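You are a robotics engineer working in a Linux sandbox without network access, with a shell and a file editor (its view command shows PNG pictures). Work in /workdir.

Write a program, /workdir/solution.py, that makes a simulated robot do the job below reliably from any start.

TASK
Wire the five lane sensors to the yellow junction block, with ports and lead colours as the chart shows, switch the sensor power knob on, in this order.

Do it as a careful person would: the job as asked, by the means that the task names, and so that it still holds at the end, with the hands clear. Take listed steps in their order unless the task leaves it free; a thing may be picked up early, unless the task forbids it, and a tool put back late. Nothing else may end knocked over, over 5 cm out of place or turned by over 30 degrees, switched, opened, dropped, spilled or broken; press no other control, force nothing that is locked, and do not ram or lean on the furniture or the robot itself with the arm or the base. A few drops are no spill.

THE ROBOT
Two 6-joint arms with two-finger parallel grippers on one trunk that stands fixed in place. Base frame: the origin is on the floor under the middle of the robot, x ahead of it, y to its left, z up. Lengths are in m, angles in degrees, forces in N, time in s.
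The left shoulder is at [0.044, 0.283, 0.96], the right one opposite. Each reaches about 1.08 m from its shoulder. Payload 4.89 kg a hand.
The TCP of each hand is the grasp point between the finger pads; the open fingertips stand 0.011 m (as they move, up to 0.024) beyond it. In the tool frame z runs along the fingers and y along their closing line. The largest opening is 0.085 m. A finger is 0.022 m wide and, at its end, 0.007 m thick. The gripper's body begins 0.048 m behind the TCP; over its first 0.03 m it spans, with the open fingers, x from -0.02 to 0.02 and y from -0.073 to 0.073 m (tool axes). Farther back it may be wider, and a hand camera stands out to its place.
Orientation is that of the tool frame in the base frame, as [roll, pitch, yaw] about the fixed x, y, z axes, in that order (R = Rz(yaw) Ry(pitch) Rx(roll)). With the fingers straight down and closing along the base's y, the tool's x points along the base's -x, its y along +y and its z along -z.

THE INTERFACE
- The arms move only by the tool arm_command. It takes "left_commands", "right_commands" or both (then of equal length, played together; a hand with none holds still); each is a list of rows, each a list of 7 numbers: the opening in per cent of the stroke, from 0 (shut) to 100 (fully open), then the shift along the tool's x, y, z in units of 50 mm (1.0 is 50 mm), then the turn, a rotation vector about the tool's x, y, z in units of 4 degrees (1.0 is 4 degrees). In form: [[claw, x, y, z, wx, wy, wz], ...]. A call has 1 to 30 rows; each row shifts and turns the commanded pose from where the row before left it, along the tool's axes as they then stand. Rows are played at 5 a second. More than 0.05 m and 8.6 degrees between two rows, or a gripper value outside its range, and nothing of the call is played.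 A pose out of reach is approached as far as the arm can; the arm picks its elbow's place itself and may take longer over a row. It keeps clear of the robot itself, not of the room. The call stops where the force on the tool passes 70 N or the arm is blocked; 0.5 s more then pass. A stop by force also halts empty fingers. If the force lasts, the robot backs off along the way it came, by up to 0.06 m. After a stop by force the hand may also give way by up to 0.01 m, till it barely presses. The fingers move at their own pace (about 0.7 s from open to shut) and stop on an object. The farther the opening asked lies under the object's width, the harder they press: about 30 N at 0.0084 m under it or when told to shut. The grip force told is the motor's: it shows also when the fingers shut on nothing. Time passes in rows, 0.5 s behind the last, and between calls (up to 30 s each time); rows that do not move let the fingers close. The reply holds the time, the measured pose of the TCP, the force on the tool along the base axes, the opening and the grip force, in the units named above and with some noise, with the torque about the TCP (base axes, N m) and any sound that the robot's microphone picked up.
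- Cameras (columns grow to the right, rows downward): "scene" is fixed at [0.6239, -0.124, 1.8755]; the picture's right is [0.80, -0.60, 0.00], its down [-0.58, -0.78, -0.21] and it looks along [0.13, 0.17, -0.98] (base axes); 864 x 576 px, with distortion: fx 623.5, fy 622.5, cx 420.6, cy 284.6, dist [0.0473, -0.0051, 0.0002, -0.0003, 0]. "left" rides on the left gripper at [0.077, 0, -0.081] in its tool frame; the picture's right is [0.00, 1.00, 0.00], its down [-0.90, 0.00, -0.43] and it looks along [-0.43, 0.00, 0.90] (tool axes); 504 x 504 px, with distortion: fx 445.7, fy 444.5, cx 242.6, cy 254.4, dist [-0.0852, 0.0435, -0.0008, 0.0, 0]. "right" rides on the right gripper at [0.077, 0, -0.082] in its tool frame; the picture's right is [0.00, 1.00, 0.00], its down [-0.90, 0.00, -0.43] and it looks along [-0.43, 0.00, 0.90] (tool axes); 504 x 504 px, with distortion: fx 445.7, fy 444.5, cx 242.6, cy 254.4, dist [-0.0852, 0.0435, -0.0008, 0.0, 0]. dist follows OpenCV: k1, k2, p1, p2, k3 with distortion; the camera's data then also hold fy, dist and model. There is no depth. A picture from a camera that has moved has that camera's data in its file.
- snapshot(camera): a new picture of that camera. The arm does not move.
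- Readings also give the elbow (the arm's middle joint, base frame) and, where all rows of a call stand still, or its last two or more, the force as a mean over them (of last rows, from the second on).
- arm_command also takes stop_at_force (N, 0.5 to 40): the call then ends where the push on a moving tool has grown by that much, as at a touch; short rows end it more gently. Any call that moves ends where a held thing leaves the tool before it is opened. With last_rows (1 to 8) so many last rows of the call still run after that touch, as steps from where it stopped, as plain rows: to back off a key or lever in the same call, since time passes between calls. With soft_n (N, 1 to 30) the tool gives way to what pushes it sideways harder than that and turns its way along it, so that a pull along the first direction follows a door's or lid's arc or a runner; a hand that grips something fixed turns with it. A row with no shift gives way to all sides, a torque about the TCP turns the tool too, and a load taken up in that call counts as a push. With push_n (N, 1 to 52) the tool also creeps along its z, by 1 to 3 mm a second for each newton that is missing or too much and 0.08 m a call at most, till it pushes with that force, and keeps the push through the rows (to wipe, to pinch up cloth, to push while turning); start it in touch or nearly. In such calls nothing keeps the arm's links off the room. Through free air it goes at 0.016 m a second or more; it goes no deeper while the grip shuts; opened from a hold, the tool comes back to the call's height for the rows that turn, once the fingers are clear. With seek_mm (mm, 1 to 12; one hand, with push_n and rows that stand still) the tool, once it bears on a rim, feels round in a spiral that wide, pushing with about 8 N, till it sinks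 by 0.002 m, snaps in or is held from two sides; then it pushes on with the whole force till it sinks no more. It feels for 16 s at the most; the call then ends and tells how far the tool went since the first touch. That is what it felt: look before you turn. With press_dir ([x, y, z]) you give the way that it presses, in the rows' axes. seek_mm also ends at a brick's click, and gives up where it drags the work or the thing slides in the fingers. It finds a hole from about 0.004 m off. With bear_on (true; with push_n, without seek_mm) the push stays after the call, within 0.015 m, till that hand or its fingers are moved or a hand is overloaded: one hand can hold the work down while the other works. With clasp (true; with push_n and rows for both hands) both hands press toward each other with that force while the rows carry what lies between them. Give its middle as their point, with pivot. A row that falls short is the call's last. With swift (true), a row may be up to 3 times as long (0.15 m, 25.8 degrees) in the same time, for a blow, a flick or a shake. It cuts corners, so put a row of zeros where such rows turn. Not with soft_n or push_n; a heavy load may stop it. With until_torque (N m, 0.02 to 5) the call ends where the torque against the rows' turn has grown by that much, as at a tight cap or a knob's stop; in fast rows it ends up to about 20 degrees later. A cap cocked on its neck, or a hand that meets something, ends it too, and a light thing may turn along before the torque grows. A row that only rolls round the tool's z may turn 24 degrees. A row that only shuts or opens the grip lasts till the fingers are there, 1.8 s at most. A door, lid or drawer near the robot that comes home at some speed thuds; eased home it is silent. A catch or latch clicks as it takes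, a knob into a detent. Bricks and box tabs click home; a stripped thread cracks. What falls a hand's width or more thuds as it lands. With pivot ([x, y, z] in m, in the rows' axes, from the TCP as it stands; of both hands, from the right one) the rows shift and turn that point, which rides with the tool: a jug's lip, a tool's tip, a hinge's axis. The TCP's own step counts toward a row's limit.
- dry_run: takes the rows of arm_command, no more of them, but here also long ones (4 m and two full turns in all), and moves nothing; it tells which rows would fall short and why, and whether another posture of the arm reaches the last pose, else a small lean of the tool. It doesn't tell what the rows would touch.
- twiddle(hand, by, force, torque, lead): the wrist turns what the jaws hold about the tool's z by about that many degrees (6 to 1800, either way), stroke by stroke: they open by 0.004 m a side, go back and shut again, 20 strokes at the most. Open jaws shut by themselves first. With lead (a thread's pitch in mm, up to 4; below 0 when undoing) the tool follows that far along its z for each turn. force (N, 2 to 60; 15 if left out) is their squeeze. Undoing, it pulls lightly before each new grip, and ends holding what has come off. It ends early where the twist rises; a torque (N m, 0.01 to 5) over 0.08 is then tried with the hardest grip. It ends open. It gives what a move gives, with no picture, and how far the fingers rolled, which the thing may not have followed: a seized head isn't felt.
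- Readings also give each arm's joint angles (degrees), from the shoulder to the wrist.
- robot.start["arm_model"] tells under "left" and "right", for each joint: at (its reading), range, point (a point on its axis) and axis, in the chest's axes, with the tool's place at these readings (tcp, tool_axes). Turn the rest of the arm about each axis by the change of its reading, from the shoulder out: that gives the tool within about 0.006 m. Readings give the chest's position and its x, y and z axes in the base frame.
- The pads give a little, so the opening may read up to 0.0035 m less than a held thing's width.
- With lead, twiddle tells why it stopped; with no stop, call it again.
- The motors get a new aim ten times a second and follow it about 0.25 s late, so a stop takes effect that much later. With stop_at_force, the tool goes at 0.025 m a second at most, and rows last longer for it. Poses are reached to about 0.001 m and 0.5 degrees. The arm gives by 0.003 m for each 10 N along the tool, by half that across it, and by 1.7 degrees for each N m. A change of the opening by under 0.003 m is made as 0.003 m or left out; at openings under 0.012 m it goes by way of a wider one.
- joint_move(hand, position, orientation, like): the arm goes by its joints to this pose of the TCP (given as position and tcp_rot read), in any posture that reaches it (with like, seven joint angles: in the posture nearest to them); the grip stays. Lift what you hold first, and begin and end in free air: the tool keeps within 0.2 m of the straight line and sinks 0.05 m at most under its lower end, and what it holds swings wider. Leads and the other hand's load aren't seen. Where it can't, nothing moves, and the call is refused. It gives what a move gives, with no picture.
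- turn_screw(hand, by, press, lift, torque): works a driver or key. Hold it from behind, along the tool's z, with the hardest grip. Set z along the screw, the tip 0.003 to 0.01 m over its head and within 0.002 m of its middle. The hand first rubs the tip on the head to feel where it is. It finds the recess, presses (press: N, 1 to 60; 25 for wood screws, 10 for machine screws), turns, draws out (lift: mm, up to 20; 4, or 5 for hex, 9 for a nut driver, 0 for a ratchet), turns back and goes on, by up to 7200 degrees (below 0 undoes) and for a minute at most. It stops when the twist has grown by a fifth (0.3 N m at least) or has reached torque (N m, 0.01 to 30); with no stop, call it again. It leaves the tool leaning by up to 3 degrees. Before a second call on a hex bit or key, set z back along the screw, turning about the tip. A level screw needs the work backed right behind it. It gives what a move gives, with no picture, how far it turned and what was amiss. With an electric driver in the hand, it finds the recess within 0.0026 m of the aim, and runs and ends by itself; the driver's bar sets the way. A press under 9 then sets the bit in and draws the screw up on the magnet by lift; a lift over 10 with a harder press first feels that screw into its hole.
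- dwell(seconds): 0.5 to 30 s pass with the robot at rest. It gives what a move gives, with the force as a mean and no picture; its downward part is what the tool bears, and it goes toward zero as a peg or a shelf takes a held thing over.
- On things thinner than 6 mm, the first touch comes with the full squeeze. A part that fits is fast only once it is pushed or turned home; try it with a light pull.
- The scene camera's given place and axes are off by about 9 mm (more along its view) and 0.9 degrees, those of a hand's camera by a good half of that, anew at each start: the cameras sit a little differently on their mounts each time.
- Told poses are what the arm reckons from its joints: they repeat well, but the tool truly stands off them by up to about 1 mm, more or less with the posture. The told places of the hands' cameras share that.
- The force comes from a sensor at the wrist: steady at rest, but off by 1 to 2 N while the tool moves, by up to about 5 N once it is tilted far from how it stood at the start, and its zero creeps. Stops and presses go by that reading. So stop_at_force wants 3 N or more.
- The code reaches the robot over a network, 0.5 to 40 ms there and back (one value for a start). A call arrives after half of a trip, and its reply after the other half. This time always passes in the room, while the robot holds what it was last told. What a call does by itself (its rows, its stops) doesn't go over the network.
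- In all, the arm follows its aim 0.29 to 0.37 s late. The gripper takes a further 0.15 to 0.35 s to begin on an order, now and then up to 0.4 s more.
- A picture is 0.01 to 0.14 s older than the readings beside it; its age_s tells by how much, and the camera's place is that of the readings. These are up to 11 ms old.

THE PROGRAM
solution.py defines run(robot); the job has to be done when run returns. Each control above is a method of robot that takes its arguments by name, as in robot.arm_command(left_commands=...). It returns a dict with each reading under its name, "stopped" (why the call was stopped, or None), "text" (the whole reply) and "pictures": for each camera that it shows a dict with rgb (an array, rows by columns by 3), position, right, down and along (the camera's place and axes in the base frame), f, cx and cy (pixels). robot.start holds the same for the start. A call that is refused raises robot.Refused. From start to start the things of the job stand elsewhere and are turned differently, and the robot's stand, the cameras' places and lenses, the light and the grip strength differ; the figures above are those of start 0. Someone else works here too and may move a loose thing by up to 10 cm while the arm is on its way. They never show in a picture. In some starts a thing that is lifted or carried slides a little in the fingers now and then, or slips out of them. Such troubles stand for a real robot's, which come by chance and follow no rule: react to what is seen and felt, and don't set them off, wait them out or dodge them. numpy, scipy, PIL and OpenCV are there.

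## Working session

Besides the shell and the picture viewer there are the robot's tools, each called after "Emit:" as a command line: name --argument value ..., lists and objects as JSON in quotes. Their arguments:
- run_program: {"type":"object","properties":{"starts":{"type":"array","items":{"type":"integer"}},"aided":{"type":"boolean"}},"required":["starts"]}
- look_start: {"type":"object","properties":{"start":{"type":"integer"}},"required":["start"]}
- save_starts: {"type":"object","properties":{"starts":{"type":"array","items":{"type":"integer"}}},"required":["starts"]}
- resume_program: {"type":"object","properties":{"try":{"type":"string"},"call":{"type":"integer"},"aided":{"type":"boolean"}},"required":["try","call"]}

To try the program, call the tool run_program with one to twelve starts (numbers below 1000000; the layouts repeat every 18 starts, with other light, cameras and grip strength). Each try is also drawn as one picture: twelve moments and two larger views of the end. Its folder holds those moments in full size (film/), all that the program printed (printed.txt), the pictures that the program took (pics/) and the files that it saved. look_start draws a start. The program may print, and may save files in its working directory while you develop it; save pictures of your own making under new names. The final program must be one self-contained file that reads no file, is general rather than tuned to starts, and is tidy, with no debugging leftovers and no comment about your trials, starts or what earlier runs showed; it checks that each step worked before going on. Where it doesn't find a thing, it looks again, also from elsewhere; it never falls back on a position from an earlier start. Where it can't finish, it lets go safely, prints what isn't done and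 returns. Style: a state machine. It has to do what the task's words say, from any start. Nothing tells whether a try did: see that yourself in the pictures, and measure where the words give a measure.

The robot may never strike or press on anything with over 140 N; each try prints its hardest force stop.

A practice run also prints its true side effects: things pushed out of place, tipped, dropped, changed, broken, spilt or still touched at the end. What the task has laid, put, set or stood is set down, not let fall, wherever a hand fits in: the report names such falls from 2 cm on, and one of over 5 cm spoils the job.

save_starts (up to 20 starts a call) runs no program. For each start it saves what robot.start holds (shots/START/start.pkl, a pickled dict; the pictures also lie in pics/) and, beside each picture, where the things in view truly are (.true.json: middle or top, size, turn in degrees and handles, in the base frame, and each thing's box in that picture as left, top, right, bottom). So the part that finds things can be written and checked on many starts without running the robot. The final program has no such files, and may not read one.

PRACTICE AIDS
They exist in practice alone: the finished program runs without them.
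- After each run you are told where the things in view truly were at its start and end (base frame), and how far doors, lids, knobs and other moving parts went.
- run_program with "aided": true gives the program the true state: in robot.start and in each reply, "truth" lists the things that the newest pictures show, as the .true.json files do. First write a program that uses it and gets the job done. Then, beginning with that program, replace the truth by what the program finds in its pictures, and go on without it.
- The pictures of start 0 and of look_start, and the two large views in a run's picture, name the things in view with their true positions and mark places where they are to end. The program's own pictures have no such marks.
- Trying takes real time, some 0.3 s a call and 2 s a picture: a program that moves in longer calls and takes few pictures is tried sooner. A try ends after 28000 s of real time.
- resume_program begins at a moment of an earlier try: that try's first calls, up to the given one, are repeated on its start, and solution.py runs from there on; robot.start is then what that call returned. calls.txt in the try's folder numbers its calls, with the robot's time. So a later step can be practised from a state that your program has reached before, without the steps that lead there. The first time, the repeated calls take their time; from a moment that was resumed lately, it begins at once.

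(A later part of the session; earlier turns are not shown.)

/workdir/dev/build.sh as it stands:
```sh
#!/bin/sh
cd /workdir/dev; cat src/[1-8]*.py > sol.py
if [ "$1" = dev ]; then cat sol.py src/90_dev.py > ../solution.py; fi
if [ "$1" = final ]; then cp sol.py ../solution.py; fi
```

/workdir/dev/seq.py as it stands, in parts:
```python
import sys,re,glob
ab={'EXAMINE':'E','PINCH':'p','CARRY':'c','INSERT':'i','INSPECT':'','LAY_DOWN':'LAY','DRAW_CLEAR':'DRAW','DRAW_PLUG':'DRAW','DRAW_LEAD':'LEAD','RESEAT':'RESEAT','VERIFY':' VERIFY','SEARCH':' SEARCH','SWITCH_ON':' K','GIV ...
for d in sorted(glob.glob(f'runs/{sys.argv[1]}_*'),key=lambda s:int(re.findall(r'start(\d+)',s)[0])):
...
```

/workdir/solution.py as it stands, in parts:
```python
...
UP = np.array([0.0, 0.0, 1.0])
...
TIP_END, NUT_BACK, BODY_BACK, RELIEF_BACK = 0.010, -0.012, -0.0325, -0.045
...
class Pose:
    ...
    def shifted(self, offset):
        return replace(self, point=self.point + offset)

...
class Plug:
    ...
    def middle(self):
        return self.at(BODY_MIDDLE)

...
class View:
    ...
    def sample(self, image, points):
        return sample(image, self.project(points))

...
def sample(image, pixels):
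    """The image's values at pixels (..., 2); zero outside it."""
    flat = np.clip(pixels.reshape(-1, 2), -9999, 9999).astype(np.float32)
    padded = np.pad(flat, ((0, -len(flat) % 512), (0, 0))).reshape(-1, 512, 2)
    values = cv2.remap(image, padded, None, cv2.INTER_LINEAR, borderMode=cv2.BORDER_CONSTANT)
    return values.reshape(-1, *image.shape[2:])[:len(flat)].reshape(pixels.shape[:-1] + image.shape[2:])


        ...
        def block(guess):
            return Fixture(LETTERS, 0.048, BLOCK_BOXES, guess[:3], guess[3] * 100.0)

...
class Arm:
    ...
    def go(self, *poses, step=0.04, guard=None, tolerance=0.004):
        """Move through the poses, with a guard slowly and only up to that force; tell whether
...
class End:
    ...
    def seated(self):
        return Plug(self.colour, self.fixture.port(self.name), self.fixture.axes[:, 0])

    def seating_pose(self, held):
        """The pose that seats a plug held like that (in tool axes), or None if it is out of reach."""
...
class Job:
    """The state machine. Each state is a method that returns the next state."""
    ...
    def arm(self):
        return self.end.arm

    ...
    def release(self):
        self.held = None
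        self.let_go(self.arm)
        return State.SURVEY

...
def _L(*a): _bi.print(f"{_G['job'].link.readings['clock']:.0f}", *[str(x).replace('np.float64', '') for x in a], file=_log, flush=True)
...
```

Emit:
run_program --starts '[3,803456]'

```text
start 3: the program ran to its end; ended at 1121 s after 500 calls; force stops 0; side effects: none; picture: runs/031_start3/film.png
truly, at the start (base frame, m): yellow lead middle [0.712, 0.154, 0.745]; yellow plug middle [0.708, 0.495, 0.747], turned 177.0 degrees; yellow plug middle [0.718, -0.186, 0.748], turned 1.0 degrees; red lead middle [0.641, -0.04, 0.744]; red plug middle [0.672, 0.313, 0.747], turned 175.0 degrees; red plug middle [0.612, -0.393, 0.747], turned -4.0 degrees; blue lead middle [0.67, -0.038, 0.743]; blue plug middle [0.602, 0.297, 0.747], turned 28.0 degrees; blue plug middle [0.739, -0.374, 0.747], turned 17.0 degrees; green lead middle [0.699, -0.037, 0.744]; green plug middle [0.755, 0.312, 0.747], turned 168.0 degrees; green plug middle [0.654, -0.384, 0.747], turned -179.0 degrees; grey lead middle [0.84, 0.005, 0.743]; grey plug middle [0.827, 0.348, 0.747], turned 176.0 degrees; grey plug middle [0.855, -0.337, 0.747], turned 179.0 degrees; sensor power knob middle [0.918, -0.125, 0.829], turned to 0.0 degrees (shut 0.0, open 90.0)
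truly, at the end (base frame, m): yellow lead middle [0.726, 0.047, 0.758]; yellow plug middle [0.853, 0.3, 0.78], turned -99.0 degrees; yellow plug middle [0.853, -0.197, 0.78], turned 89.0 degrees; red lead middle [0.722, 0.107, 0.755]; red plug middle [0.853, 0.365, 0.78], turned -87.0 degrees; red plug middle [0.853, -0.101, 0.78], turned -91.0 degrees; blue lead middle [0.706, -0.037, 0.756]; blue plug middle [0.853, 0.17, 0.78], turned -100.0 degrees; blue plug middle [0.853, -0.245, 0.78], turned -142.0 degrees; green lead middle [0.747, -0.072, 0.753]; green plug middle [0.853, 0.105, 0.78], turned -56.0 degrees; green plug middle [0.853, -0.054, 0.78], turned -118.0 degrees; grey lead middle [0.765, 0.074, 0.751]; grey plug middle [0.853, 0.235, 0.781], turned -150.0 degrees; grey plug middle [0.853, -0.005, 0.78], turned -93.0 degrees; sensor power knob middle [0.918, -0.125, 0.829], turned to 90.0 degrees (shut 0.0, open 90.0)
truly, parts that move: sensor power knob turns from 0 (shut) to 90 (open) degrees: 0 at the start, 0 to 90 on the way, 90 at the end
All five sensors are wired and the power is on.

start 803456: the program ran to its end; ended at 1023 s after 455 calls; force stops 0; side effects: none; picture: runs/031_start803456/film.png
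truly, at the start (base frame, m): yellow lead middle [0.611, 0.015, 0.743]; yellow plug middle [0.625, 0.357, 0.747], turned 3.0 degrees; yellow plug middle [0.597, -0.328, 0.747], turned 2.0 degrees; red lead middle [0.72, -0.079, 0.743]; red plug middle [0.67, 0.261, 0.748], turned -6.0 degrees; red plug middle [0.774, -0.421, 0.748], turned 4.0 degrees; blue lead middle [0.804, 0.095, 0.743]; blue plug middle [0.8, 0.429, 0.748], turned 31.0 degrees; blue plug middle [0.816, -0.243, 0.748], turned 38.0 degrees; green lead middle [0.715, -0.014, 0.743]; green plug middle [0.748, 0.338, 0.747], turned 166.0 degrees; green plug middle [0.681, -0.367, 0.747], turned 120.0 degrees; grey lead middle [0.791, -0.012, 0.744]; grey plug middle [0.819, 0.329, 0.748], turned 171.0 degrees; grey plug middle [0.788, -0.355, 0.748], turned 6.0 degrees; sensor power knob middle [0.918, -0.175, 0.829], turned to 0.0 degrees (shut 0.0, open 90.0)
truly, at the end (base frame, m): yellow lead middle [0.728, 0.008, 0.757]; yellow plug middle [0.853, 0.25, 0.781], turned -109.0 degrees; yellow plug middle [0.853, -0.247, 0.78], turned 95.0 degrees; red lead middle [0.747, 0.071, 0.754]; red plug middle [0.853, 0.315, 0.78], turned 89.0 degrees; red plug middle [0.853, -0.151, 0.78], turned 91.0 degrees; blue lead middle [0.752, -0.047, 0.753]; blue plug middle [0.853, 0.12, 0.78], turned -90.0 degrees; blue plug middle [0.853, -0.295, 0.78], turned -91.0 degrees; green lead middle [0.7, -0.057, 0.754]; green plug middle [0.853, 0.055, 0.78], turned -89.0 degrees; green plug middle [0.853, -0.103, 0.78], turned -102.0 degrees; grey lead middle [0.794, 0.029, 0.757]; grey plug middle [0.853, 0.185, 0.78], turned 91.0 degrees; grey plug middle [0.853, -0.055, 0.78], turned 88.0 degrees;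 sensor power knob middle [0.918, -0.175, 0.829], turned to 90.0 degrees (shut 0.0, open 90.0)
truly, parts that move: sensor power knob turns from 0 (shut) to 90 (open) degrees: 0 at the start, 0 to 90 on the way, 90 at the end
All five sensors are wired and the power is on.
```

```bash
cd /workdir; python dev/seq.py 031; grep -A14 RESEAT runs/031_start3/log.txt | cut -c1-220 | head -60; grep -c 'proven True' runs/031_*/log.txt;  grep -c 'proven False' runs/031_*/log.txt; grep -c pop runs/031_*/log.txt
```

```text
031_start3 1121 END cpu 40 |  5:pci.RESEAT!grsr A:pci.RESEAT!grsr B:pci.RESEAT!grsr 4:pci.RESEAT!grsr 3:pci.RESEAT!grsr 1:pci.RESEAT!grsr C:pci.RESEAT!grsr 2:pci.RESEAT!grsr E: E:p!g!g!d F:pci.RESEAT!grsr E:p!g!d E:.DRAW!g!d(g23.1) E:pci.RESEAT!grsr VERIFY K K
031_start803456 1023 END cpu 30 |  B:pci.RESEAT!grsr 5:pci.RESEAT!grsr 4:pci.RESEAT!grsr 3:pci.RESEAT!grsr A:pcis.RESEAT!grsr C:pci.RESEAT!grsr E:pci.RESEAT!grsr 2:pcis.RESEAT!grsr F:pci.RESEAT!grsr 1:pcis.RESEAT!grsr VERIFY K K
80 == RESEAT green 5 h0 call 47
80     pic p019_reseat_left
86   descend True [ 0.1 -0.6  0.5] [-0.4, 0.0, 0.7]
88     grip 0.0 gap 0.015 f 43.3 [0.1, 2.5, 0.8]
89     ! left   ([849.9 105.  775.1] y0 l12 r0) F [-0.2, 0.2, 0.8] gap 0.015 None stopped in row 4 (left hand): the force on the tool changed by as much as was asked; the commanded pose now li
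89     go failed left ([849.9 105.  775.1] y0 l12 r0) -> ([844.2 104.9 775.1] y0 l12 r0) {'step': 0.001, 'guard': 6.0}
92     ! left 8.0  ([850.1 105.  775.2] y0 l12 r0) F [-7.0, 2.2, 2.5] gap 0.015 None 
94     ! left 21.0  ([850.3 105.  775.4] y0 l11 r0) F [-20.8, 5.3, 5.3] gap 0.0147 None 
97     ! left 21.0 rock ([851.2 105.1 775.1] y0 l11 r0) F [-16.5, 4.1, 3.3] gap 0.0147 None 
114     ! left 21.0 seek ([851.3 104.7 774.9] y0 l11 r-3) F [-4.3, 4.0, -3.9] gap 0.0147 None 
118     ! left 21.0 rock ([851.8 104.6 775.4] y0 l11 r-3) F [-18.4, 6.7, -1.4] gap 0.0147 None 
119     ! left 2.0  ([851.9 104.7 775.2] y0 l11 r-3) F [-2.0, 2.8, -3.6] gap 0.0147 None 
123   proven True
123 == INSPECT green 5 h0 call 61
125     pic p020_inspect_left
--
181 == RESEAT grey A h0 call 87
181     pic p027_reseat_right
187   descend True [0.1 0.2 0.3] [0.2, -0.6, 1.4]
189     grip 0.0 gap 0.0147 f 43.5 [-0.3, -1.1, 1.2]
190     ! right   ([851.   -4.9 775.9] y0 l12 r0) F [0.3, -0.8, 1.4] gap 0.0147 None stopped in row 4 (right hand): the force on the tool changed by as much as was asked; the commanded pose now l
190     go failed right ([851.   -4.9 775.9] y0 l12 r0) -> ([845.1  -4.8 775.9] y0 l12 r0) {'step': 0.001, 'guard': 6.0}
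192     ! right 8.0  ([851.1  -4.9 776. ] y0 l12 r0) F [-7.6, -2.9, 2.1] gap 0.0147 None 
194     ! right 21.0  ([851.   -5.  776.1] y0 l11 r-0) F [-19.8, -4.4, 3.8] gap 0.0147 None 
198     ! right 21.0 rock ([852.2  -5.  776.3] y0 l12 r-0) F [-18.7, -4.0, 4.7] gap 0.0147 None 
212     ! right 21.0 seek ([851.8  -5.4 776.6] y1 l9 r0) F [-0.8, -0.3, -0.5] gap 0.0147 None stopped in row 7 (right hand): it sank and bears again, or is held from two sides; the commanded pose is now t
215     ! right 21.0 rock ([853.3  -5.1 776.8] y0 l9 r0) F [-17.5, -5.0, 4.3] gap 0.0147 None 
217     ! right 2.0  ([853.3  -5.2 776.6] y0 l9 r0) F [-0.9, -0.6, 1.1] gap 0.0147 None 
220   proven True
220 == INSPECT grey A h0 call 101
222     pic p028_inspect_right
--
283 == RESEAT green B h0 call 128
283     pic p035_reseat_right
289   descend True [ 0.1 -0.2 -0.3] [0.2, 0.0, 0.9]
291     grip 0.0 gap 0.0147 f 43.5 [-0.1, 1.0, 1.2]
292     ! right   ([850.3 -53.1 775.5] y-0 l12 r-0) F [0.3, 0.4, 1.1] gap 0.0147 None stopped in row 3 (right hand): the force on the tool changed by as much as was asked; the commanded pose now l
292     go failed right ([850.3 -53.1 775.5] y-0 l12 r-0) -> ([844.4 -53.1 775.6] y-0 l12 r-0) {'step': 0.001, 'guard': 6.0}
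294     ! right 8.0  ([850.4 -53.1 775.7] y-0 l12 r-0) F [-6.6, -1.3, 2.4] gap 0.0147 None 
296     ! right 21.0  ([850.4 -53.  775.9] y-0 l11 r-0) F [-20.2, -3.0, 4.0] gap 0.0147 None 
300     ! right 21.0 rock ([851.5 -53.2 775.9] y-0 l12 r-0) F [-18.4, -3.3, 4.7] gap 0.0147 None 
315     ! right 21.0 seek ([851.4 -52.7 776.6] y-1 l9 r-2) F [-1.5, 0.3, 0.8] gap 0.0147 None stopped in row 7 (right hand): it sank and bears again, or is held from two sides; the commanded pose is now t
319     ! right 21.0 rock ([852.2 -52.7 776.6] y-1 l8 r-2) F [-17.1, -3.2, 3.7] gap 0.0147 None 
320     ! right 2.0  ([852.3 -52.7 776.3] y-1 l9 r-2) F [-4.4, 0.4, 1.8] gap 0.0147 None 
324   proven True
324 == INSPECT green B h0 call 142
326     pic p036_inspect_right
--
377 == RESEAT blue 4 h0 call 167
377     pic p043_reseat_left
383   descend True [-0.3 -0.5  0.3] [-0.4, 0.1, 0.6]
385     grip 0.0 gap 0.015 f 43.1 [-1.6, 2.5, 0.7]
387     ! left   ([849.7 169.7 774.8] y1 l12 r-0) F [0.1, 2.6, 0.4] gap 0.015 None stopped in row 5 (left hand): the force on the tool changed by as much as was asked; the commanded pose now li
387     go failed left ([849.7 169.7 774.8] y1 l12 r-0) -> ([843.7 169.9 775. ] y1 l12 r-0) {'step': 0.001, 'guard': 6.0}
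389     ! left 8.0  ([849.7 169.8 775.1] y1 l12 r0) F [-9.6, 3.9, 2.1] gap 0.015 None 
391     ! left 21.0  ([849.8 169.9 775.3] y1 l11 r0) F [-20.4, 5.6, 4.0] gap 0.0147 None 
395     ! left 21.0 rock ([851.  170.  774.7] y1 l11 r-0) F [-20.1, 5.4, 4.0] gap 0.0147 None 
411     ! left 21.0 seek ([850.8 170.3 774.7] y0 l12 r-1) F [-9.0, -5.6, 0.1] gap 0.0147 None 
415     ! left 21.0 rock ([851.4 170.5 775.1] y-0 l11 r-0) F [-19.7, -4.4, 0.4] gap 0.0147 None 
416     ! left 2.0  ([851.4 170.4 774.9] y-0 l12 r-1) F [-1.3, -6.1, -1.7] gap 0.0147 None 
runs/031_start3/log.txt:10
runs/031_start803456/log.txt:10
runs/031_start3/log.txt:0
runs/031_start803456/log.txt:0
runs/031_start3/log.txt:0
runs/031_start803456/log.txt:0
```

```bash
cd /workdir; sh dev/build.sh dev
cat > dev/stress_hook.py <<'EOF'
import random as _rd
_ins2 = Job.insert
def _insert2(self):
    if 'drop' not in _G:
        _r = _rd.Random(int(self.bench.block.middle[1] * 1e7)); _G['drop'] = set(_r.sample(range(3, 11), 3)); _G['k'] = 0; _G['rnd'] = _r
    _G['k'] += 1
    if _G['k'] in _G['drop']:
        seating = self.end.seating_pose(self.held)
        before = seating.shifted(-(TIP_END + _G['rnd'].choice([0.002, 0.006, 0.015])) * self.end.seated.axis)
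        self.arm.go(before.shifted(0.012 * UP - 0.008 * self.end.seated.axis), before, step=0.005, guard=6.0)
        _L('== TESTDROP')
        return self.release()
    return _ins2(self)
Job.insert = _insert2
EOF
cat dev/stress_hook.py >> solution.py; sed -i "s/'GIVE_UP':' GIVEUP'}/'GIVE_UP':' GIVEUP','TESTDROP':'.DROP'}/" dev/seq.py
```

```text
(no output)
```

Emit:
run_program --starts '[0,1,2,4,5,6,7,8,9,10,11,12]'

```text
start 0: the program ran to its end; ended at 808 s after 374 calls; force stops 0; side effects: none; picture: runs/032_start0/film.png
truly, at the start (base frame, m): yellow lead middle [0.608, 0.093, 0.743]; yellow plug middle [0.598, 0.436, 0.747], turned 7.0 degrees; yellow plug middle [0.618, -0.249, 0.747], turned 6.0 degrees; red lead middle [0.66, 0.127, 0.743]; red plug middle [0.649, 0.481, 0.747], turned 5.0 degrees; red plug middle [0.671, -0.227, 0.747], turned 4.0 degrees; blue lead middle [0.704, 0.1, 0.743]; blue plug middle [0.705, 0.442, 0.747], turned 10.0 degrees; blue plug middle [0.705, -0.242, 0.747], turned 3.0 degrees; green lead middle [0.743, 0.027, 0.743]; green plug middle [0.746, 0.381, 0.747], turned 172.0 degrees; green plug middle [0.742, -0.328, 0.747], turned 168.0 degrees; grey lead middle [0.833, 0.141, 0.743]; grey plug middle [0.822, 0.483, 0.747], turned 176.0 degrees; grey plug middle [0.845, -0.201, 0.747], turned 179.0 degrees; sensor power knob middle [0.918, -0.075, 0.829], turned to 0.0 degrees (shut 0.0, open 90.0)
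truly, at the end (base frame, m): yellow lead middle [0.729, 0.1, 0.76]; yellow plug middle [0.853, 0.35, 0.78], turned -106.0 degrees; yellow plug middle [0.853, -0.147, 0.78], turned -90.0 degrees; red lead middle [0.709, 0.171, 0.756]; red plug middle [0.852, 0.415, 0.78], turned -87.0 degrees; red plug middle [0.853, -0.051, 0.78], turned 91.0 degrees; blue lead middle [0.709, 0.027, 0.755]; blue plug middle [0.853, 0.22, 0.78], turned -82.0 degrees; blue plug middle [0.853, -0.195, 0.78], turned -76.0 degrees; green lead middle [0.701, 0.02, 0.752]; green plug middle [0.852, 0.155, 0.78], turned -82.0 degrees; green plug middle [0.853, -0.003, 0.78], turned 92.0 degrees; grey lead middle [0.712, 0.167, 0.753]; grey plug middle [0.853, 0.285, 0.781], turned -94.0 degrees; grey plug middle [0.853, 0.045, 0.78], turned 97.0 degrees; sensor power knob middle [0.918, -0.075, 0.829], turned to 90.0 degrees (shut 0.0, open 90.0)
truly, parts that move: sensor power knob turns from 0 (shut) to 90 (open) degrees: 0 at the start, 0 to 90 on the way, 90 at the end
All five sensors are wired and the power is on.

start 1: the program ran to its end; ended at 772 s after 371 calls; force stops 0; side effects: none; picture: runs/032_start1/film.png
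truly, at the start (base frame, m): yellow lead middle [0.678, 0.239, 0.744]; yellow plug middle [0.711, 0.578, 0.747], turned -2.0 degrees; yellow plug middle [0.629, -0.098, 0.747], turned 174.0 degrees; red lead middle [0.664, 0.03, 0.745]; red plug middle [0.653, 0.36, 0.747], turned -16.0 degrees; red plug middle [0.731, -0.306, 0.747], turned 177.0 degrees; blue lead middle [0.67, 0.112, 0.746]; blue plug middle [0.687, 0.445, 0.747], turned 19.0 degrees; blue plug middle [0.631, -0.227, 0.747], turned 176.0 degrees; green lead middle [0.738, 0.049, 0.743]; green plug middle [0.807, 0.395, 0.747], turned 160.0 degrees; green plug middle [0.68, -0.296, 0.747], turned 178.0 degrees; grey lead middle [0.845, 0.222, 0.743]; grey plug middle [0.862, 0.56, 0.747], turned -14.0 degrees; grey plug middle [0.843, -0.119, 0.747], turned 177.0 degrees; sensor power knob middle [0.918, -0.025, 0.829], turned to 0.0 degrees (shut 0.0, open 90.0)
truly, at the end (base frame, m): yellow lead middle [0.73, 0.164, 0.757]; yellow plug middle [0.853, 0.4, 0.78], turned -89.0 degrees; yellow plug middle [0.853, -0.097, 0.78], turned 93.0 degrees; red lead middle [0.719, 0.214, 0.757]; red plug middle [0.853, 0.465, 0.78], turned 8.0 degrees; red plug middle [0.853, -0.001, 0.78], turned -92.0 degrees; blue lead middle [0.724, 0.088, 0.76]; blue plug middle [0.853, 0.27, 0.78], turned -92.0 degrees; blue plug middle [0.853, -0.145, 0.78], turned -90.0 degrees; green lead middle [0.724, 0.073, 0.754]; green plug middle [0.853, 0.205, 0.78], turned 65.0 degrees; green plug middle [0.853, 0.047, 0.78], turned -110.0 degrees; grey lead middle [0.711, 0.194, 0.753]; grey plug middle [0.853, 0.335, 0.78], turned 89.0 degrees; grey plug middle [0.853, 0.095, 0.78], turned -91.0 degrees; sensor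 power knob middle [0.918, -0.025, 0.829], turned to 90.0 degrees (shut 0.0, open 90.0)
truly, parts that move: sensor power knob turns from 0 (shut) to 90 (open) degrees: 0 at the start, 0 to 90 on the way, 90 at the end
All five sensors are wired and the power is on.

start 2: the program ran to its end; ended at 713 s after 336 calls; force stops 0; side effects: none; picture: runs/032_start2/film.png
truly, at the start (base frame, m): yellow lead middle [0.664, 0.226, 0.743]; yellow plug middle [0.698, 0.567, 0.747], turned 2.0 degrees; yellow plug middle [0.63, -0.115, 0.747], turned 0.0 degrees; red lead middle [0.76, 0.073, 0.744]; red plug middle [0.669, 0.407, 0.748], turned -153.0 degrees; red plug middle [0.797, -0.263, 0.747], turned -20.0 degrees; blue lead middle [0.673, 0.134, 0.743]; blue plug middle [0.71, 0.473, 0.747], turned 177.0 degrees; blue plug middle [0.638, -0.206, 0.747], turned -2.0 degrees; green lead middle [0.81, 0.112, 0.743]; green plug middle [0.745, 0.459, 0.747], turned 125.0 degrees; green plug middle [0.865, -0.237, 0.747], turned 95.0 degrees; grey lead middle [0.751, 0.082, 0.744]; grey plug middle [0.792, 0.421, 0.747], turned 174.0 degrees; grey plug middle [0.754, -0.259, 0.747], turned 6.0 degrees; sensor power knob middle [0.918, -0.025, 0.829], turned to 0.0 degrees (shut 0.0, open 90.0)
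truly, at the end (base frame, m): yellow lead middle [0.728, 0.151, 0.756]; yellow plug middle [0.853, 0.4, 0.78], turned -76.0 degrees; yellow plug middle [0.853, -0.097, 0.779], turned -107.0 degrees; red lead middle [0.739, 0.191, 0.756]; red plug middle [0.853, 0.465, 0.78], turned -84.0 degrees; red plug middle [0.853, -0.001, 0.78], turned 89.0 degrees; blue lead middle [0.707, 0.053, 0.755]; blue plug middle [0.853, 0.27, 0.78], turned -89.0 degrees; blue plug middle [0.853, -0.145, 0.78], turned -91.0 degrees; green lead middle [0.785, 0.102, 0.757]; green plug middle [0.853, 0.205, 0.78], turned -86.0 degrees; green plug middle [0.853, 0.047, 0.78], turned -91.0 degrees; grey lead middle [0.722, 0.141, 0.753]; grey plug middle [0.853, 0.335, 0.78], turned -87.0 degrees; grey plug middle [0.853, 0.095, 0.78], turned -91.0 degrees; sensor power knob middle [0.918, -0.025, 0.829], turned to 90.0 degrees (shut 0.0, open 90.0)
truly, parts that move: sensor power knob turns from 0 (shut) to 90 (open) degrees: 0 at the start, 0 to 90 on the way, 90 at the end
All five sensors are wired and the power is on.

start 4: the program ran to its end; ended at 872 s after 430 calls; force stops 0; side effects: none; picture: runs/032_start4/film.png
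truly, at the start (base frame, m): yellow lead middle [0.603, 0.247, 0.743]; yellow plug middle [0.609, 0.59, 0.747], turned 5.0 degrees; yellow plug middle [0.597, -0.095, 0.747], turned 4.0 degrees; red lead middle [0.633, 0.167, 0.743]; red plug middle [0.654, 0.521, 0.747], turned 0.0 degrees; red plug middle [0.613, -0.187, 0.747], turned -1.0 degrees; blue lead middle [0.696, 0.228, 0.743]; blue plug middle [0.711, 0.57, 0.747], turned 10.0 degrees; blue plug middle [0.683, -0.114, 0.747], turned 1.0 degrees; green lead middle [0.807, 0.108, 0.743]; green plug middle [0.801, 0.462, 0.747], turned 2.0 degrees; green plug middle [0.813, -0.246, 0.747], turned -179.0 degrees; grey lead middle [0.785, 0.255, 0.744]; grey plug middle [0.761, 0.595, 0.747], turned 5.0 degrees; grey plug middle [0.851, -0.076, 0.747], turned -155.0 degrees; sensor power knob middle [0.918, 0.025, 0.829], turned to 0.0 degrees (shut 0.0, open 90.0)
truly, at the end (base frame, m): yellow lead middle [0.728, 0.204, 0.758]; yellow plug middle [0.852, 0.45, 0.78], turned 62.0 degrees; yellow plug middle [0.853, -0.047, 0.78], turned -92.0 degrees; red lead middle [0.709, 0.283, 0.756]; red plug middle [0.853, 0.515, 0.78], turned 62.0 degrees; red plug middle [0.853, 0.049, 0.78], turned 88.0 degrees; blue lead middle [0.71, 0.107, 0.755]; blue plug middle [0.853, 0.32, 0.78], turned -69.0 degrees; blue plug middle [0.853, -0.095, 0.78], turned -90.0 degrees; green lead middle [0.728, 0.21, 0.747]; green plug middle [0.852, 0.255, 0.78], turned -47.0 degrees; green plug middle [0.85, 0.09, 0.747], turned -139.0 degrees; grey lead middle [0.69, 0.24, 0.752]; grey plug middle [0.853, 0.385, 0.78], turned -78.0 degrees; grey plug middle [0.853, 0.145, 0.78], turned -90.0 degrees; sensor power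 knob middle [0.918, 0.025, 0.829], turned to 0.0 degrees (shut 0.0, open 90.0)
truly, parts that move: sensor power knob turns from 0 (shut) to 90 (open) degrees: 0 at the start, 0 to 0 on the way, 0 at the end
Stopped: the green lead at junction port B didn't succeed.
Not done: the green lead at junction port B.
Not done: the power is not on.

start 5: the program ran to its end; ended at 737 s after 350 calls; force stops 0; side effects: none; picture: runs/032_start5/film.png
truly, at the start (base frame, m): yellow lead middle [0.615, -0.084, 0.745]; yellow plug middle [0.614, 0.258, 0.747], turned -8.0 degrees; yellow plug middle [0.615, -0.426, 0.747], turned 177.0 degrees; red lead middle [0.699, 0.136, 0.743]; red plug middle [0.675, 0.49, 0.747], turned 7.0 degrees; red plug middle [0.724, -0.217, 0.747], turned 7.0 degrees; blue lead middle [0.615, 0.0, 0.743]; blue plug middle [0.648, 0.336, 0.747], turned -6.0 degrees; blue plug middle [0.654, -0.338, 0.747], turned 17.0 degrees; green lead middle [0.802, -0.056, 0.743]; green plug middle [0.742, 0.294, 0.747], turned 180.0 degrees; green plug middle [0.869, -0.403, 0.747], turned -170.0 degrees; grey lead middle [0.822, 0.11, 0.743]; grey plug middle [0.796, 0.452, 0.747], turned 177.0 degrees; grey plug middle [0.862, -0.229, 0.747], turned 178.0 degrees; sensor power knob middle [0.918, -0.125, 0.829], turned to 0.0 degrees (shut 0.0, open 90.0)
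truly, at the end (base frame, m): yellow lead middle [0.728, 0.052, 0.762]; yellow plug middle [0.853, 0.3, 0.78], turned 92.0 degrees; yellow plug middle [0.853, -0.197, 0.78], turned -89.0 degrees; red lead middle [0.72, 0.145, 0.752]; red plug middle [0.853, 0.365, 0.78], turned -86.0 degrees; red plug middle [0.853, -0.101, 0.78], turned -95.0 degrees; blue lead middle [0.707, -0.03, 0.756]; blue plug middle [0.853, 0.17, 0.78], turned 85.0 degrees; blue plug middle [0.853, -0.245, 0.78], turned -86.0 degrees; green lead middle [0.69, 0.012, 0.753]; green plug middle [0.853, 0.105, 0.78], turned 78.0 degrees; green plug middle [0.853, -0.053, 0.78], turned 90.0 degrees; grey lead middle [0.701, 0.057, 0.753]; grey plug middle [0.853, 0.235, 0.78], turned -67.0 degrees; grey plug middle [0.853, -0.005, 0.78], turned 91.0 degrees; sensor power knob middle [0.918, -0.125, 0.829], turned to 90.0 degrees (shut 0.0, open 90.0)
truly, parts that move: sensor power knob turns from 0 (shut) to 90 (open) degrees: 0 at the start, 0 to 90 on the way, 90 at the end
All five sensors are wired and the power is on.

start 6: the program ran to its end; ended at 712 s after 336 calls; force stops 0; side effects: none; picture: runs/032_start6/film.png
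truly, at the start (base frame, m): yellow lead middle [0.731, 0.003, 0.743]; yellow plug middle [0.763, 0.342, 0.747], turned -13.0 degrees; yellow plug middle [0.733, -0.34, 0.747], turned 10.0 degrees; red lead middle [0.616, 0.003, 0.743]; red plug middle [0.605, 0.357, 0.747], turned 5.0 degrees; red plug middle [0.628, -0.352, 0.747], turned 4.0 degrees; blue lead middle [0.706, 0.112, 0.743]; blue plug middle [0.714, 0.454, 0.747], turned 7.0 degrees; blue plug middle [0.701, -0.231, 0.747], turned 4.0 degrees; green lead middle [0.829, 0.129, 0.743]; green plug middle [0.838, 0.484, 0.747], turned 171.0 degrees; green plug middle [0.823, -0.225, 0.747], turned 167.0 degrees; grey lead middle [0.784, 0.152, 0.743]; grey plug middle [0.782, 0.494, 0.747], turned 176.0 degrees; grey plug middle [0.787, -0.191, 0.747], turned 177.0 degrees; sensor power knob middle [0.918, -0.075, 0.829], turned to 0.0 degrees (shut 0.0, open 90.0)
truly, at the end (base frame, m): yellow lead middle [0.728, 0.102, 0.754]; yellow plug middle [0.853, 0.35, 0.78], turned -72.0 degrees; yellow plug middle [0.853, -0.147, 0.78], turned 60.0 degrees; red lead middle [0.708, 0.185, 0.757]; red plug middle [0.853, 0.415, 0.78], turned -61.0 degrees; red plug middle [0.853, -0.051, 0.78], turned -19.0 degrees; blue lead middle [0.71, 0.029, 0.754]; blue plug middle [0.853, 0.22, 0.78], turned -79.0 degrees; blue plug middle [0.853, -0.195, 0.78], turned -88.0 degrees; green lead middle [0.719, 0.118, 0.754]; green plug middle [0.853, 0.155, 0.78], turned 69.0 degrees; green plug middle [0.853, -0.003, 0.78], turned -89.0 degrees; grey lead middle [0.723, 0.161, 0.752]; grey plug middle [0.853, 0.285, 0.78], turned 93.0 degrees; grey plug middle [0.853, 0.045, 0.78], turned -90.0 degrees; sensor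 power knob middle [0.918, -0.075, 0.829], turned to 90.0 degrees (shut 0.0, open 90.0)
truly, parts that move: sensor power knob turns from 0 (shut) to 90 (open) degrees: 0 at the start, 0 to 90 on the way, 90 at the end
All five sensors are wired and the power is on.

start 7: the program ran to its end; ended at 885 s after 387 calls; force stops 0; side effects: none; picture: runs/032_start7/film.png
truly, at the start (base frame, m): yellow lead middle [0.651, -0.063, 0.743]; yellow plug middle [0.64, 0.279, 0.747], turned 51.0 degrees; yellow plug middle [0.676, -0.404, 0.747], turned 5.0 degrees; red lead middle [0.756, 0.115, 0.744]; red plug middle [0.705, 0.466, 0.747], turned 16.0 degrees; red plug middle [0.832, -0.229, 0.748], turned -137.0 degrees; blue lead middle [0.708, 0.032, 0.743]; blue plug middle [0.708, 0.371, 0.747], turned 76.0 degrees; blue plug middle [0.762, -0.303, 0.747], turned 35.0 degrees; green lead middle [0.816, 0.008, 0.743]; green plug middle [0.816, 0.363, 0.747], turned 170.0 degrees; green plug middle [0.818, -0.346, 0.747], turned 171.0 degrees; grey lead middle [0.779, -0.028, 0.743]; grey plug middle [0.779, 0.314, 0.747], turned 174.0 degrees; grey plug middle [0.785, -0.37, 0.747], turned 168.0 degrees; sensor power knob middle [0.918, -0.125, 0.829], turned to 0.0 degrees (shut 0.0, open 90.0)
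truly, at the end (base frame, m): yellow lead middle [0.742, 0.035, 0.763]; yellow plug middle [0.853, 0.3, 0.78], turned 60.0 degrees; yellow plug middle [0.853, -0.197, 0.781], turned -75.0 degrees; red lead middle [0.733, 0.139, 0.751]; red plug middle [0.853, 0.365, 0.78], turned -86.0 degrees; red plug middle [0.853, -0.101, 0.78], turned 85.0 degrees; blue lead middle [0.716, -0.011, 0.753]; blue plug middle [0.853, 0.17, 0.78], turned 93.0 degrees; blue plug middle [0.853, -0.245, 0.78], turned -12.0 degrees; green lead middle [0.712, 0.049, 0.755]; green plug middle [0.853, 0.105, 0.78], turned 71.0 degrees; green plug middle [0.853, -0.053, 0.78], turned 87.0 degrees; grey lead middle [0.73, 0.04, 0.754]; grey plug middle [0.853, 0.235, 0.78], turned -76.0 degrees; grey plug middle [0.853, -0.005, 0.78], turned 96.0 degrees; sensor power knob middle [0.918, -0.125, 0.829], turned to 90.0 degrees (shut 0.0, open 90.0)
truly, parts that move: sensor power knob turns from 0 (shut) to 90 (open) degrees: 0 at the start, 0 to 90 on the way, 90 at the end
All five sensors are wired and the power is on.

start 8: the program ran to its end; ended at 760 s after 368 calls; force stops 0; side effects: none; picture: runs/032_start8/film.png
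truly, at the start (base frame, m): yellow lead middle [0.611, 0.015, 0.743]; yellow plug middle [0.625, 0.357, 0.747], turned 3.0 degrees; yellow plug middle [0.597, -0.328, 0.747], turned 2.0 degrees; red lead middle [0.72, -0.079, 0.743]; red plug middle [0.67, 0.261, 0.748], turned 2.0 degrees; red plug middle [0.774, -0.421, 0.748], turned 6.0 degrees; blue lead middle [0.804, 0.095, 0.743]; blue plug middle [0.801, 0.429, 0.748], turned 43.0 degrees; blue plug middle [0.816, -0.243, 0.748], turned 28.0 degrees; green lead middle [0.715, -0.014, 0.743]; green plug middle [0.748, 0.338, 0.747], turned 166.0 degrees; green plug middle [0.681, -0.367, 0.747], turned 120.0 degrees; grey lead middle [0.79, -0.012, 0.744]; grey plug middle [0.819, 0.329, 0.748], turned 171.0 degrees; grey plug middle [0.788, -0.355, 0.748], turned 9.0 degrees; sensor power knob middle [0.918, -0.175, 0.829], turned to 0.0 degrees (shut 0.0, open 90.0)
truly, at the end (base frame, m): yellow lead middle [0.728, 0.003, 0.76]; yellow plug middle [0.853, 0.25, 0.78], turned -86.0 degrees; yellow plug middle [0.853, -0.247, 0.78], turned -112.0 degrees; red lead middle [0.716, 0.061, 0.756]; red plug middle [0.853, 0.315, 0.78], turned 93.0 degrees; red plug middle [0.853, -0.151, 0.78], turned 94.0 degrees; blue lead middle [0.75, -0.032, 0.754]; blue plug middle [0.853, 0.12, 0.78], turned 36.0 degrees; blue plug middle [0.853, -0.295, 0.78], turned -92.0 degrees; green lead middle [0.695, 0.031, 0.754]; green plug middle [0.853, 0.055, 0.78], turned 85.0 degrees; green plug middle [0.853, -0.103, 0.78], turned 92.0 degrees; grey lead middle [0.721, 0.069, 0.753]; grey plug middle [0.853, 0.185, 0.78], turned 88.0 degrees; grey plug middle [0.853, -0.055, 0.78], turned -114.0 degrees; sensor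 power knob middle [0.918, -0.175, 0.829], turned to 90.0 degrees (shut 0.0, open 90.0)
truly, parts that move: sensor power knob turns from 0 (shut) to 90 (open) degrees: 0 at the start, 0 to 90 on the way, 90 at the end
All five sensors are wired and the power is on.

start 9: the program ran to its end; ended at 730 s after 340 calls; force stops 0; side effects: none; picture: runs/032_start9/film.png
truly, at the start (base frame, m): yellow lead middle [0.725, -0.122, 0.744]; yellow plug middle [0.711, 0.214, 0.748], turned 10.0 degrees; yellow plug middle [0.674, -0.459, 0.747], turned 162.0 degrees; red lead middle [0.611, -0.004, 0.743]; red plug middle [0.618, 0.351, 0.747], turned 2.0 degrees; red plug middle [0.604, -0.358, 0.747], turned 1.0 degrees; blue lead middle [0.677, 0.034, 0.743]; blue plug middle [0.66, 0.376, 0.747], turned 13.0 degrees; blue plug middle [0.699, -0.307, 0.752], turned 112.0 degrees; green lead middle [0.798, -0.081, 0.744]; green plug middle [0.748, 0.255, 0.747], turned -9.0 degrees; green plug middle [0.847, -0.423, 0.747], turned -172.0 degrees; grey lead middle [0.807, -0.018, 0.743]; grey plug middle [0.812, 0.31, 0.747], turned 43.0 degrees; grey plug middle [0.801, -0.336, 0.747], turned -156.0 degrees; sensor power knob middle [0.918, -0.175, 0.829], turned to 0.0 degrees (shut 0.0, open 90.0)
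truly, at the end (base frame, m): yellow lead middle [0.736, -0.004, 0.752]; yellow plug middle [0.853, 0.25, 0.78], turned 78.0 degrees; yellow plug middle [0.853, -0.247, 0.779], turned 99.0 degrees; red lead middle [0.711, 0.073, 0.755]; red plug middle [0.853, 0.315, 0.78], turned -90.0 degrees; red plug middle [0.853, -0.151, 0.78], turned 88.0 degrees; blue lead middle [0.709, -0.072, 0.756]; blue plug middle [0.853, 0.12, 0.78], turned -78.0 degrees; blue plug middle [0.853, -0.295, 0.78], turned -90.0 degrees; green lead middle [0.69, -0.064, 0.752]; green plug middle [0.853, 0.055, 0.78], turned -87.0 degrees; green plug middle [0.853, -0.103, 0.78], turned -91.0 degrees; grey lead middle [0.7, 0.016, 0.754]; grey plug middle [0.853, 0.185, 0.78], turned -91.0 degrees; grey plug middle [0.853, -0.055, 0.78], turned -91.0 degrees; sensor power knob middle [0.918, -0.175, 0.829], turned to 90.0 degrees (shut 0.0, open 90.0)
truly, parts that move: sensor power knob turns from 0 (shut) to 90 (open) degrees: 0 at the start, 0 to 90 on the way, 90 at the end
All five sensors are wired and the power is on.

start 10: the program ran to its end; ended at 851 s after 383 calls; force stops 0; side effects: none; picture: runs/032_start10/film.png
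truly, at the start (base frame, m): yellow lead middle [0.623, 0.09, 0.743]; yellow plug middle [0.637, 0.432, 0.747], turned 3.0 degrees; yellow plug middle [0.609, -0.252, 0.747], turned 2.0 degrees; red lead middle [0.714, 0.246, 0.743]; red plug middle [0.761, 0.598, 0.747], turned -4.0 degrees; red plug middle [0.668, -0.105, 0.747], turned -5.0 degrees; blue lead middle [0.833, 0.235, 0.744]; blue plug middle [0.85, 0.575, 0.747], turned 175.0 degrees; blue plug middle [0.809, -0.106, 0.748], turned -12.0 degrees; green lead middle [0.684, 0.137, 0.743]; green plug middle [0.726, 0.489, 0.747], turned 165.0 degrees; green plug middle [0.644, -0.215, 0.747], turned 159.0 degrees; grey lead middle [0.808, 0.093, 0.743]; grey plug middle [0.772, 0.432, 0.747], turned 170.0 degrees; grey plug middle [0.851, -0.247, 0.747], turned -178.0 degrees; sensor power knob middle [0.918, -0.025, 0.829], turned to 0.0 degrees (shut 0.0, open 90.0)
truly, at the end (base frame, m): yellow lead middle [0.725, 0.152, 0.76]; yellow plug middle [0.853, 0.4, 0.78], turned -89.0 degrees; yellow plug middle [0.853, -0.097, 0.78], turned -92.0 degrees; red lead middle [0.72, 0.222, 0.752]; red plug middle [0.853, 0.465, 0.78], turned 61.0 degrees; red plug middle [0.853, -0.001, 0.78], turned 89.0 degrees; blue lead middle [0.733, 0.072, 0.752]; blue plug middle [0.853, 0.27, 0.779], turned 81.0 degrees; blue plug middle [0.853, -0.145, 0.78], turned 75.0 degrees; green lead middle [0.687, 0.103, 0.753]; green plug middle [0.853, 0.205, 0.78], turned 21.0 degrees; green plug middle [0.853, 0.047, 0.78], turned -95.0 degrees; grey lead middle [0.716, 0.181, 0.753]; grey plug middle [0.853, 0.335, 0.78], turned 90.0 degrees; grey plug middle [0.853, 0.095, 0.78], turned -91.0 degrees; sensor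 power knob middle [0.918, -0.025, 0.829], turned to 90.0 degrees (shut 0.0, open 90.0)
truly, parts that move: sensor power knob turns from 0 (shut) to 90 (open) degrees: 0 at the start, 0 to 90 on the way, 90 at the end
All five sensors are wired and the power is on.

start 11: the program ran to its end; ended at 708 s after 350 calls; force stops 0; side effects: none; picture: runs/032_start11/film.png
truly, at the start (base frame, m): yellow lead middle [0.618, -0.008, 0.743]; yellow plug middle [0.627, 0.335, 0.747], turned 2.0 degrees; yellow plug middle [0.608, -0.351, 0.747], turned 8.0 degrees; red lead middle [0.745, 0.134, 0.743]; red plug middle [0.77, 0.488, 0.747], turned -1.0 degrees; red plug middle [0.721, -0.219, 0.747], turned -1.0 degrees; blue lead middle [0.69, 0.108, 0.743]; blue plug middle [0.698, 0.45, 0.747], turned 4.0 degrees; blue plug middle [0.684, -0.235, 0.747], turned 10.0 degrees; green lead middle [0.654, -0.05, 0.743]; green plug middle [0.641, 0.303, 0.747], turned 179.0 degrees; green plug middle [0.648, -0.404, 0.747], turned -2.0 degrees; grey lead middle [0.765, -0.039, 0.743]; grey plug middle [0.795, 0.302, 0.747], turned 169.0 degrees; grey plug middle [0.737, -0.38, 0.747], turned 171.0 degrees; sensor power knob middle [0.918, -0.125, 0.829], turned to 0.0 degrees (shut 0.0, open 90.0)
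truly, at the end (base frame, m): yellow lead middle [0.73, 0.049, 0.757]; yellow plug middle [0.853, 0.3, 0.779], turned 38.0 degrees; yellow plug middle [0.853, -0.197, 0.78], turned -90.0 degrees; red lead middle [0.72, 0.117, 0.752]; red plug middle [0.853, 0.365, 0.78], turned -89.0 degrees; red plug middle [0.853, -0.101, 0.78], turned 90.0 degrees; blue lead middle [0.714, -0.02, 0.754]; blue plug middle [0.853, 0.17, 0.78], turned -24.0 degrees; blue plug middle [0.853, -0.245, 0.78], turned -95.0 degrees; green lead middle [0.675, 0.026, 0.756]; green plug middle [0.853, 0.105, 0.78], turned 87.0 degrees; green plug middle [0.853, -0.053, 0.78], turned -95.0 degrees; grey lead middle [0.699, 0.076, 0.754]; grey plug middle [0.853, 0.235, 0.78], turned 84.0 degrees; grey plug middle [0.853, -0.005, 0.78], turned -96.0 degrees; sensor power knob middle [0.918, -0.125, 0.829], turned to 90.0 degrees (shut 0.0, open 90.0)
truly, parts that move: sensor power knob turns from 0 (shut) to 90 (open) degrees: 0 at the start, 0 to 90 on the way, 90 at the end
All five sensors are wired and the power is on.

start 12: the program ran to its end; ended at 710 s after 338 calls; force stops 0; side effects: none; picture: runs/032_start12/film.png
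truly, at the start (base frame, m): yellow lead middle [0.616, 0.165, 0.743]; yellow plug middle [0.616, 0.507, 0.747], turned 6.0 degrees; yellow plug middle [0.617, -0.178, 0.747], turned 5.0 degrees; red lead middle [0.655, 0.096, 0.743]; red plug middle [0.671, 0.45, 0.747], turned 1.0 degrees; red plug middle [0.641, -0.258, 0.747], turned 0.0 degrees; blue lead middle [0.711, 0.168, 0.743]; blue plug middle [0.71, 0.511, 0.747], turned 12.0 degrees; blue plug middle [0.714, -0.174, 0.747], turned 3.0 degrees; green lead middle [0.744, 0.15, 0.743]; green plug middle [0.745, 0.504, 0.747], turned 173.0 degrees; green plug middle [0.745, -0.204, 0.747], turned 169.0 degrees; grey lead middle [0.815, 0.092, 0.743]; grey plug middle [0.797, 0.434, 0.747], turned 177.0 degrees; grey plug middle [0.835, -0.25, 0.747], turned 180.0 degrees; sensor power knob middle [0.918, -0.025, 0.829], turned to 0.0 degrees (shut 0.0, open 90.0)
truly, at the end (base frame, m): yellow lead middle [0.728, 0.15, 0.758]; yellow plug middle [0.853, 0.4, 0.78], turned -88.0 degrees; yellow plug middle [0.853, -0.097, 0.78], turned -89.0 degrees; red lead middle [0.71, 0.22, 0.754]; red plug middle [0.853, 0.465, 0.78], turned -91.0 degrees; red plug middle [0.853, -0.001, 0.78], turned 160.0 degrees; blue lead middle [0.711, 0.045, 0.753]; blue plug middle [0.853, 0.27, 0.78], turned 89.0 degrees; blue plug middle [0.853, -0.145, 0.78], turned -87.0 degrees; green lead middle [0.768, 0.048, 0.756]; green plug middle [0.853, 0.205, 0.78], turned 83.0 degrees; green plug middle [0.853, 0.047, 0.78], turned 91.0 degrees; grey lead middle [0.727, 0.145, 0.756]; grey plug middle [0.853, 0.335, 0.78], turned 67.0 degrees; grey plug middle [0.853, 0.095, 0.78], turned -91.0 degrees; sensor power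 knob middle [0.918, -0.025, 0.829], turned to 90.0 degrees (shut 0.0, open 90.0)
truly, parts that move: sensor power knob turns from 0 (shut) to 90 (open) degrees: 0 at the start, 0 to 90 on the way, 90 at the end
All five sensors are wired and the power is on.
```

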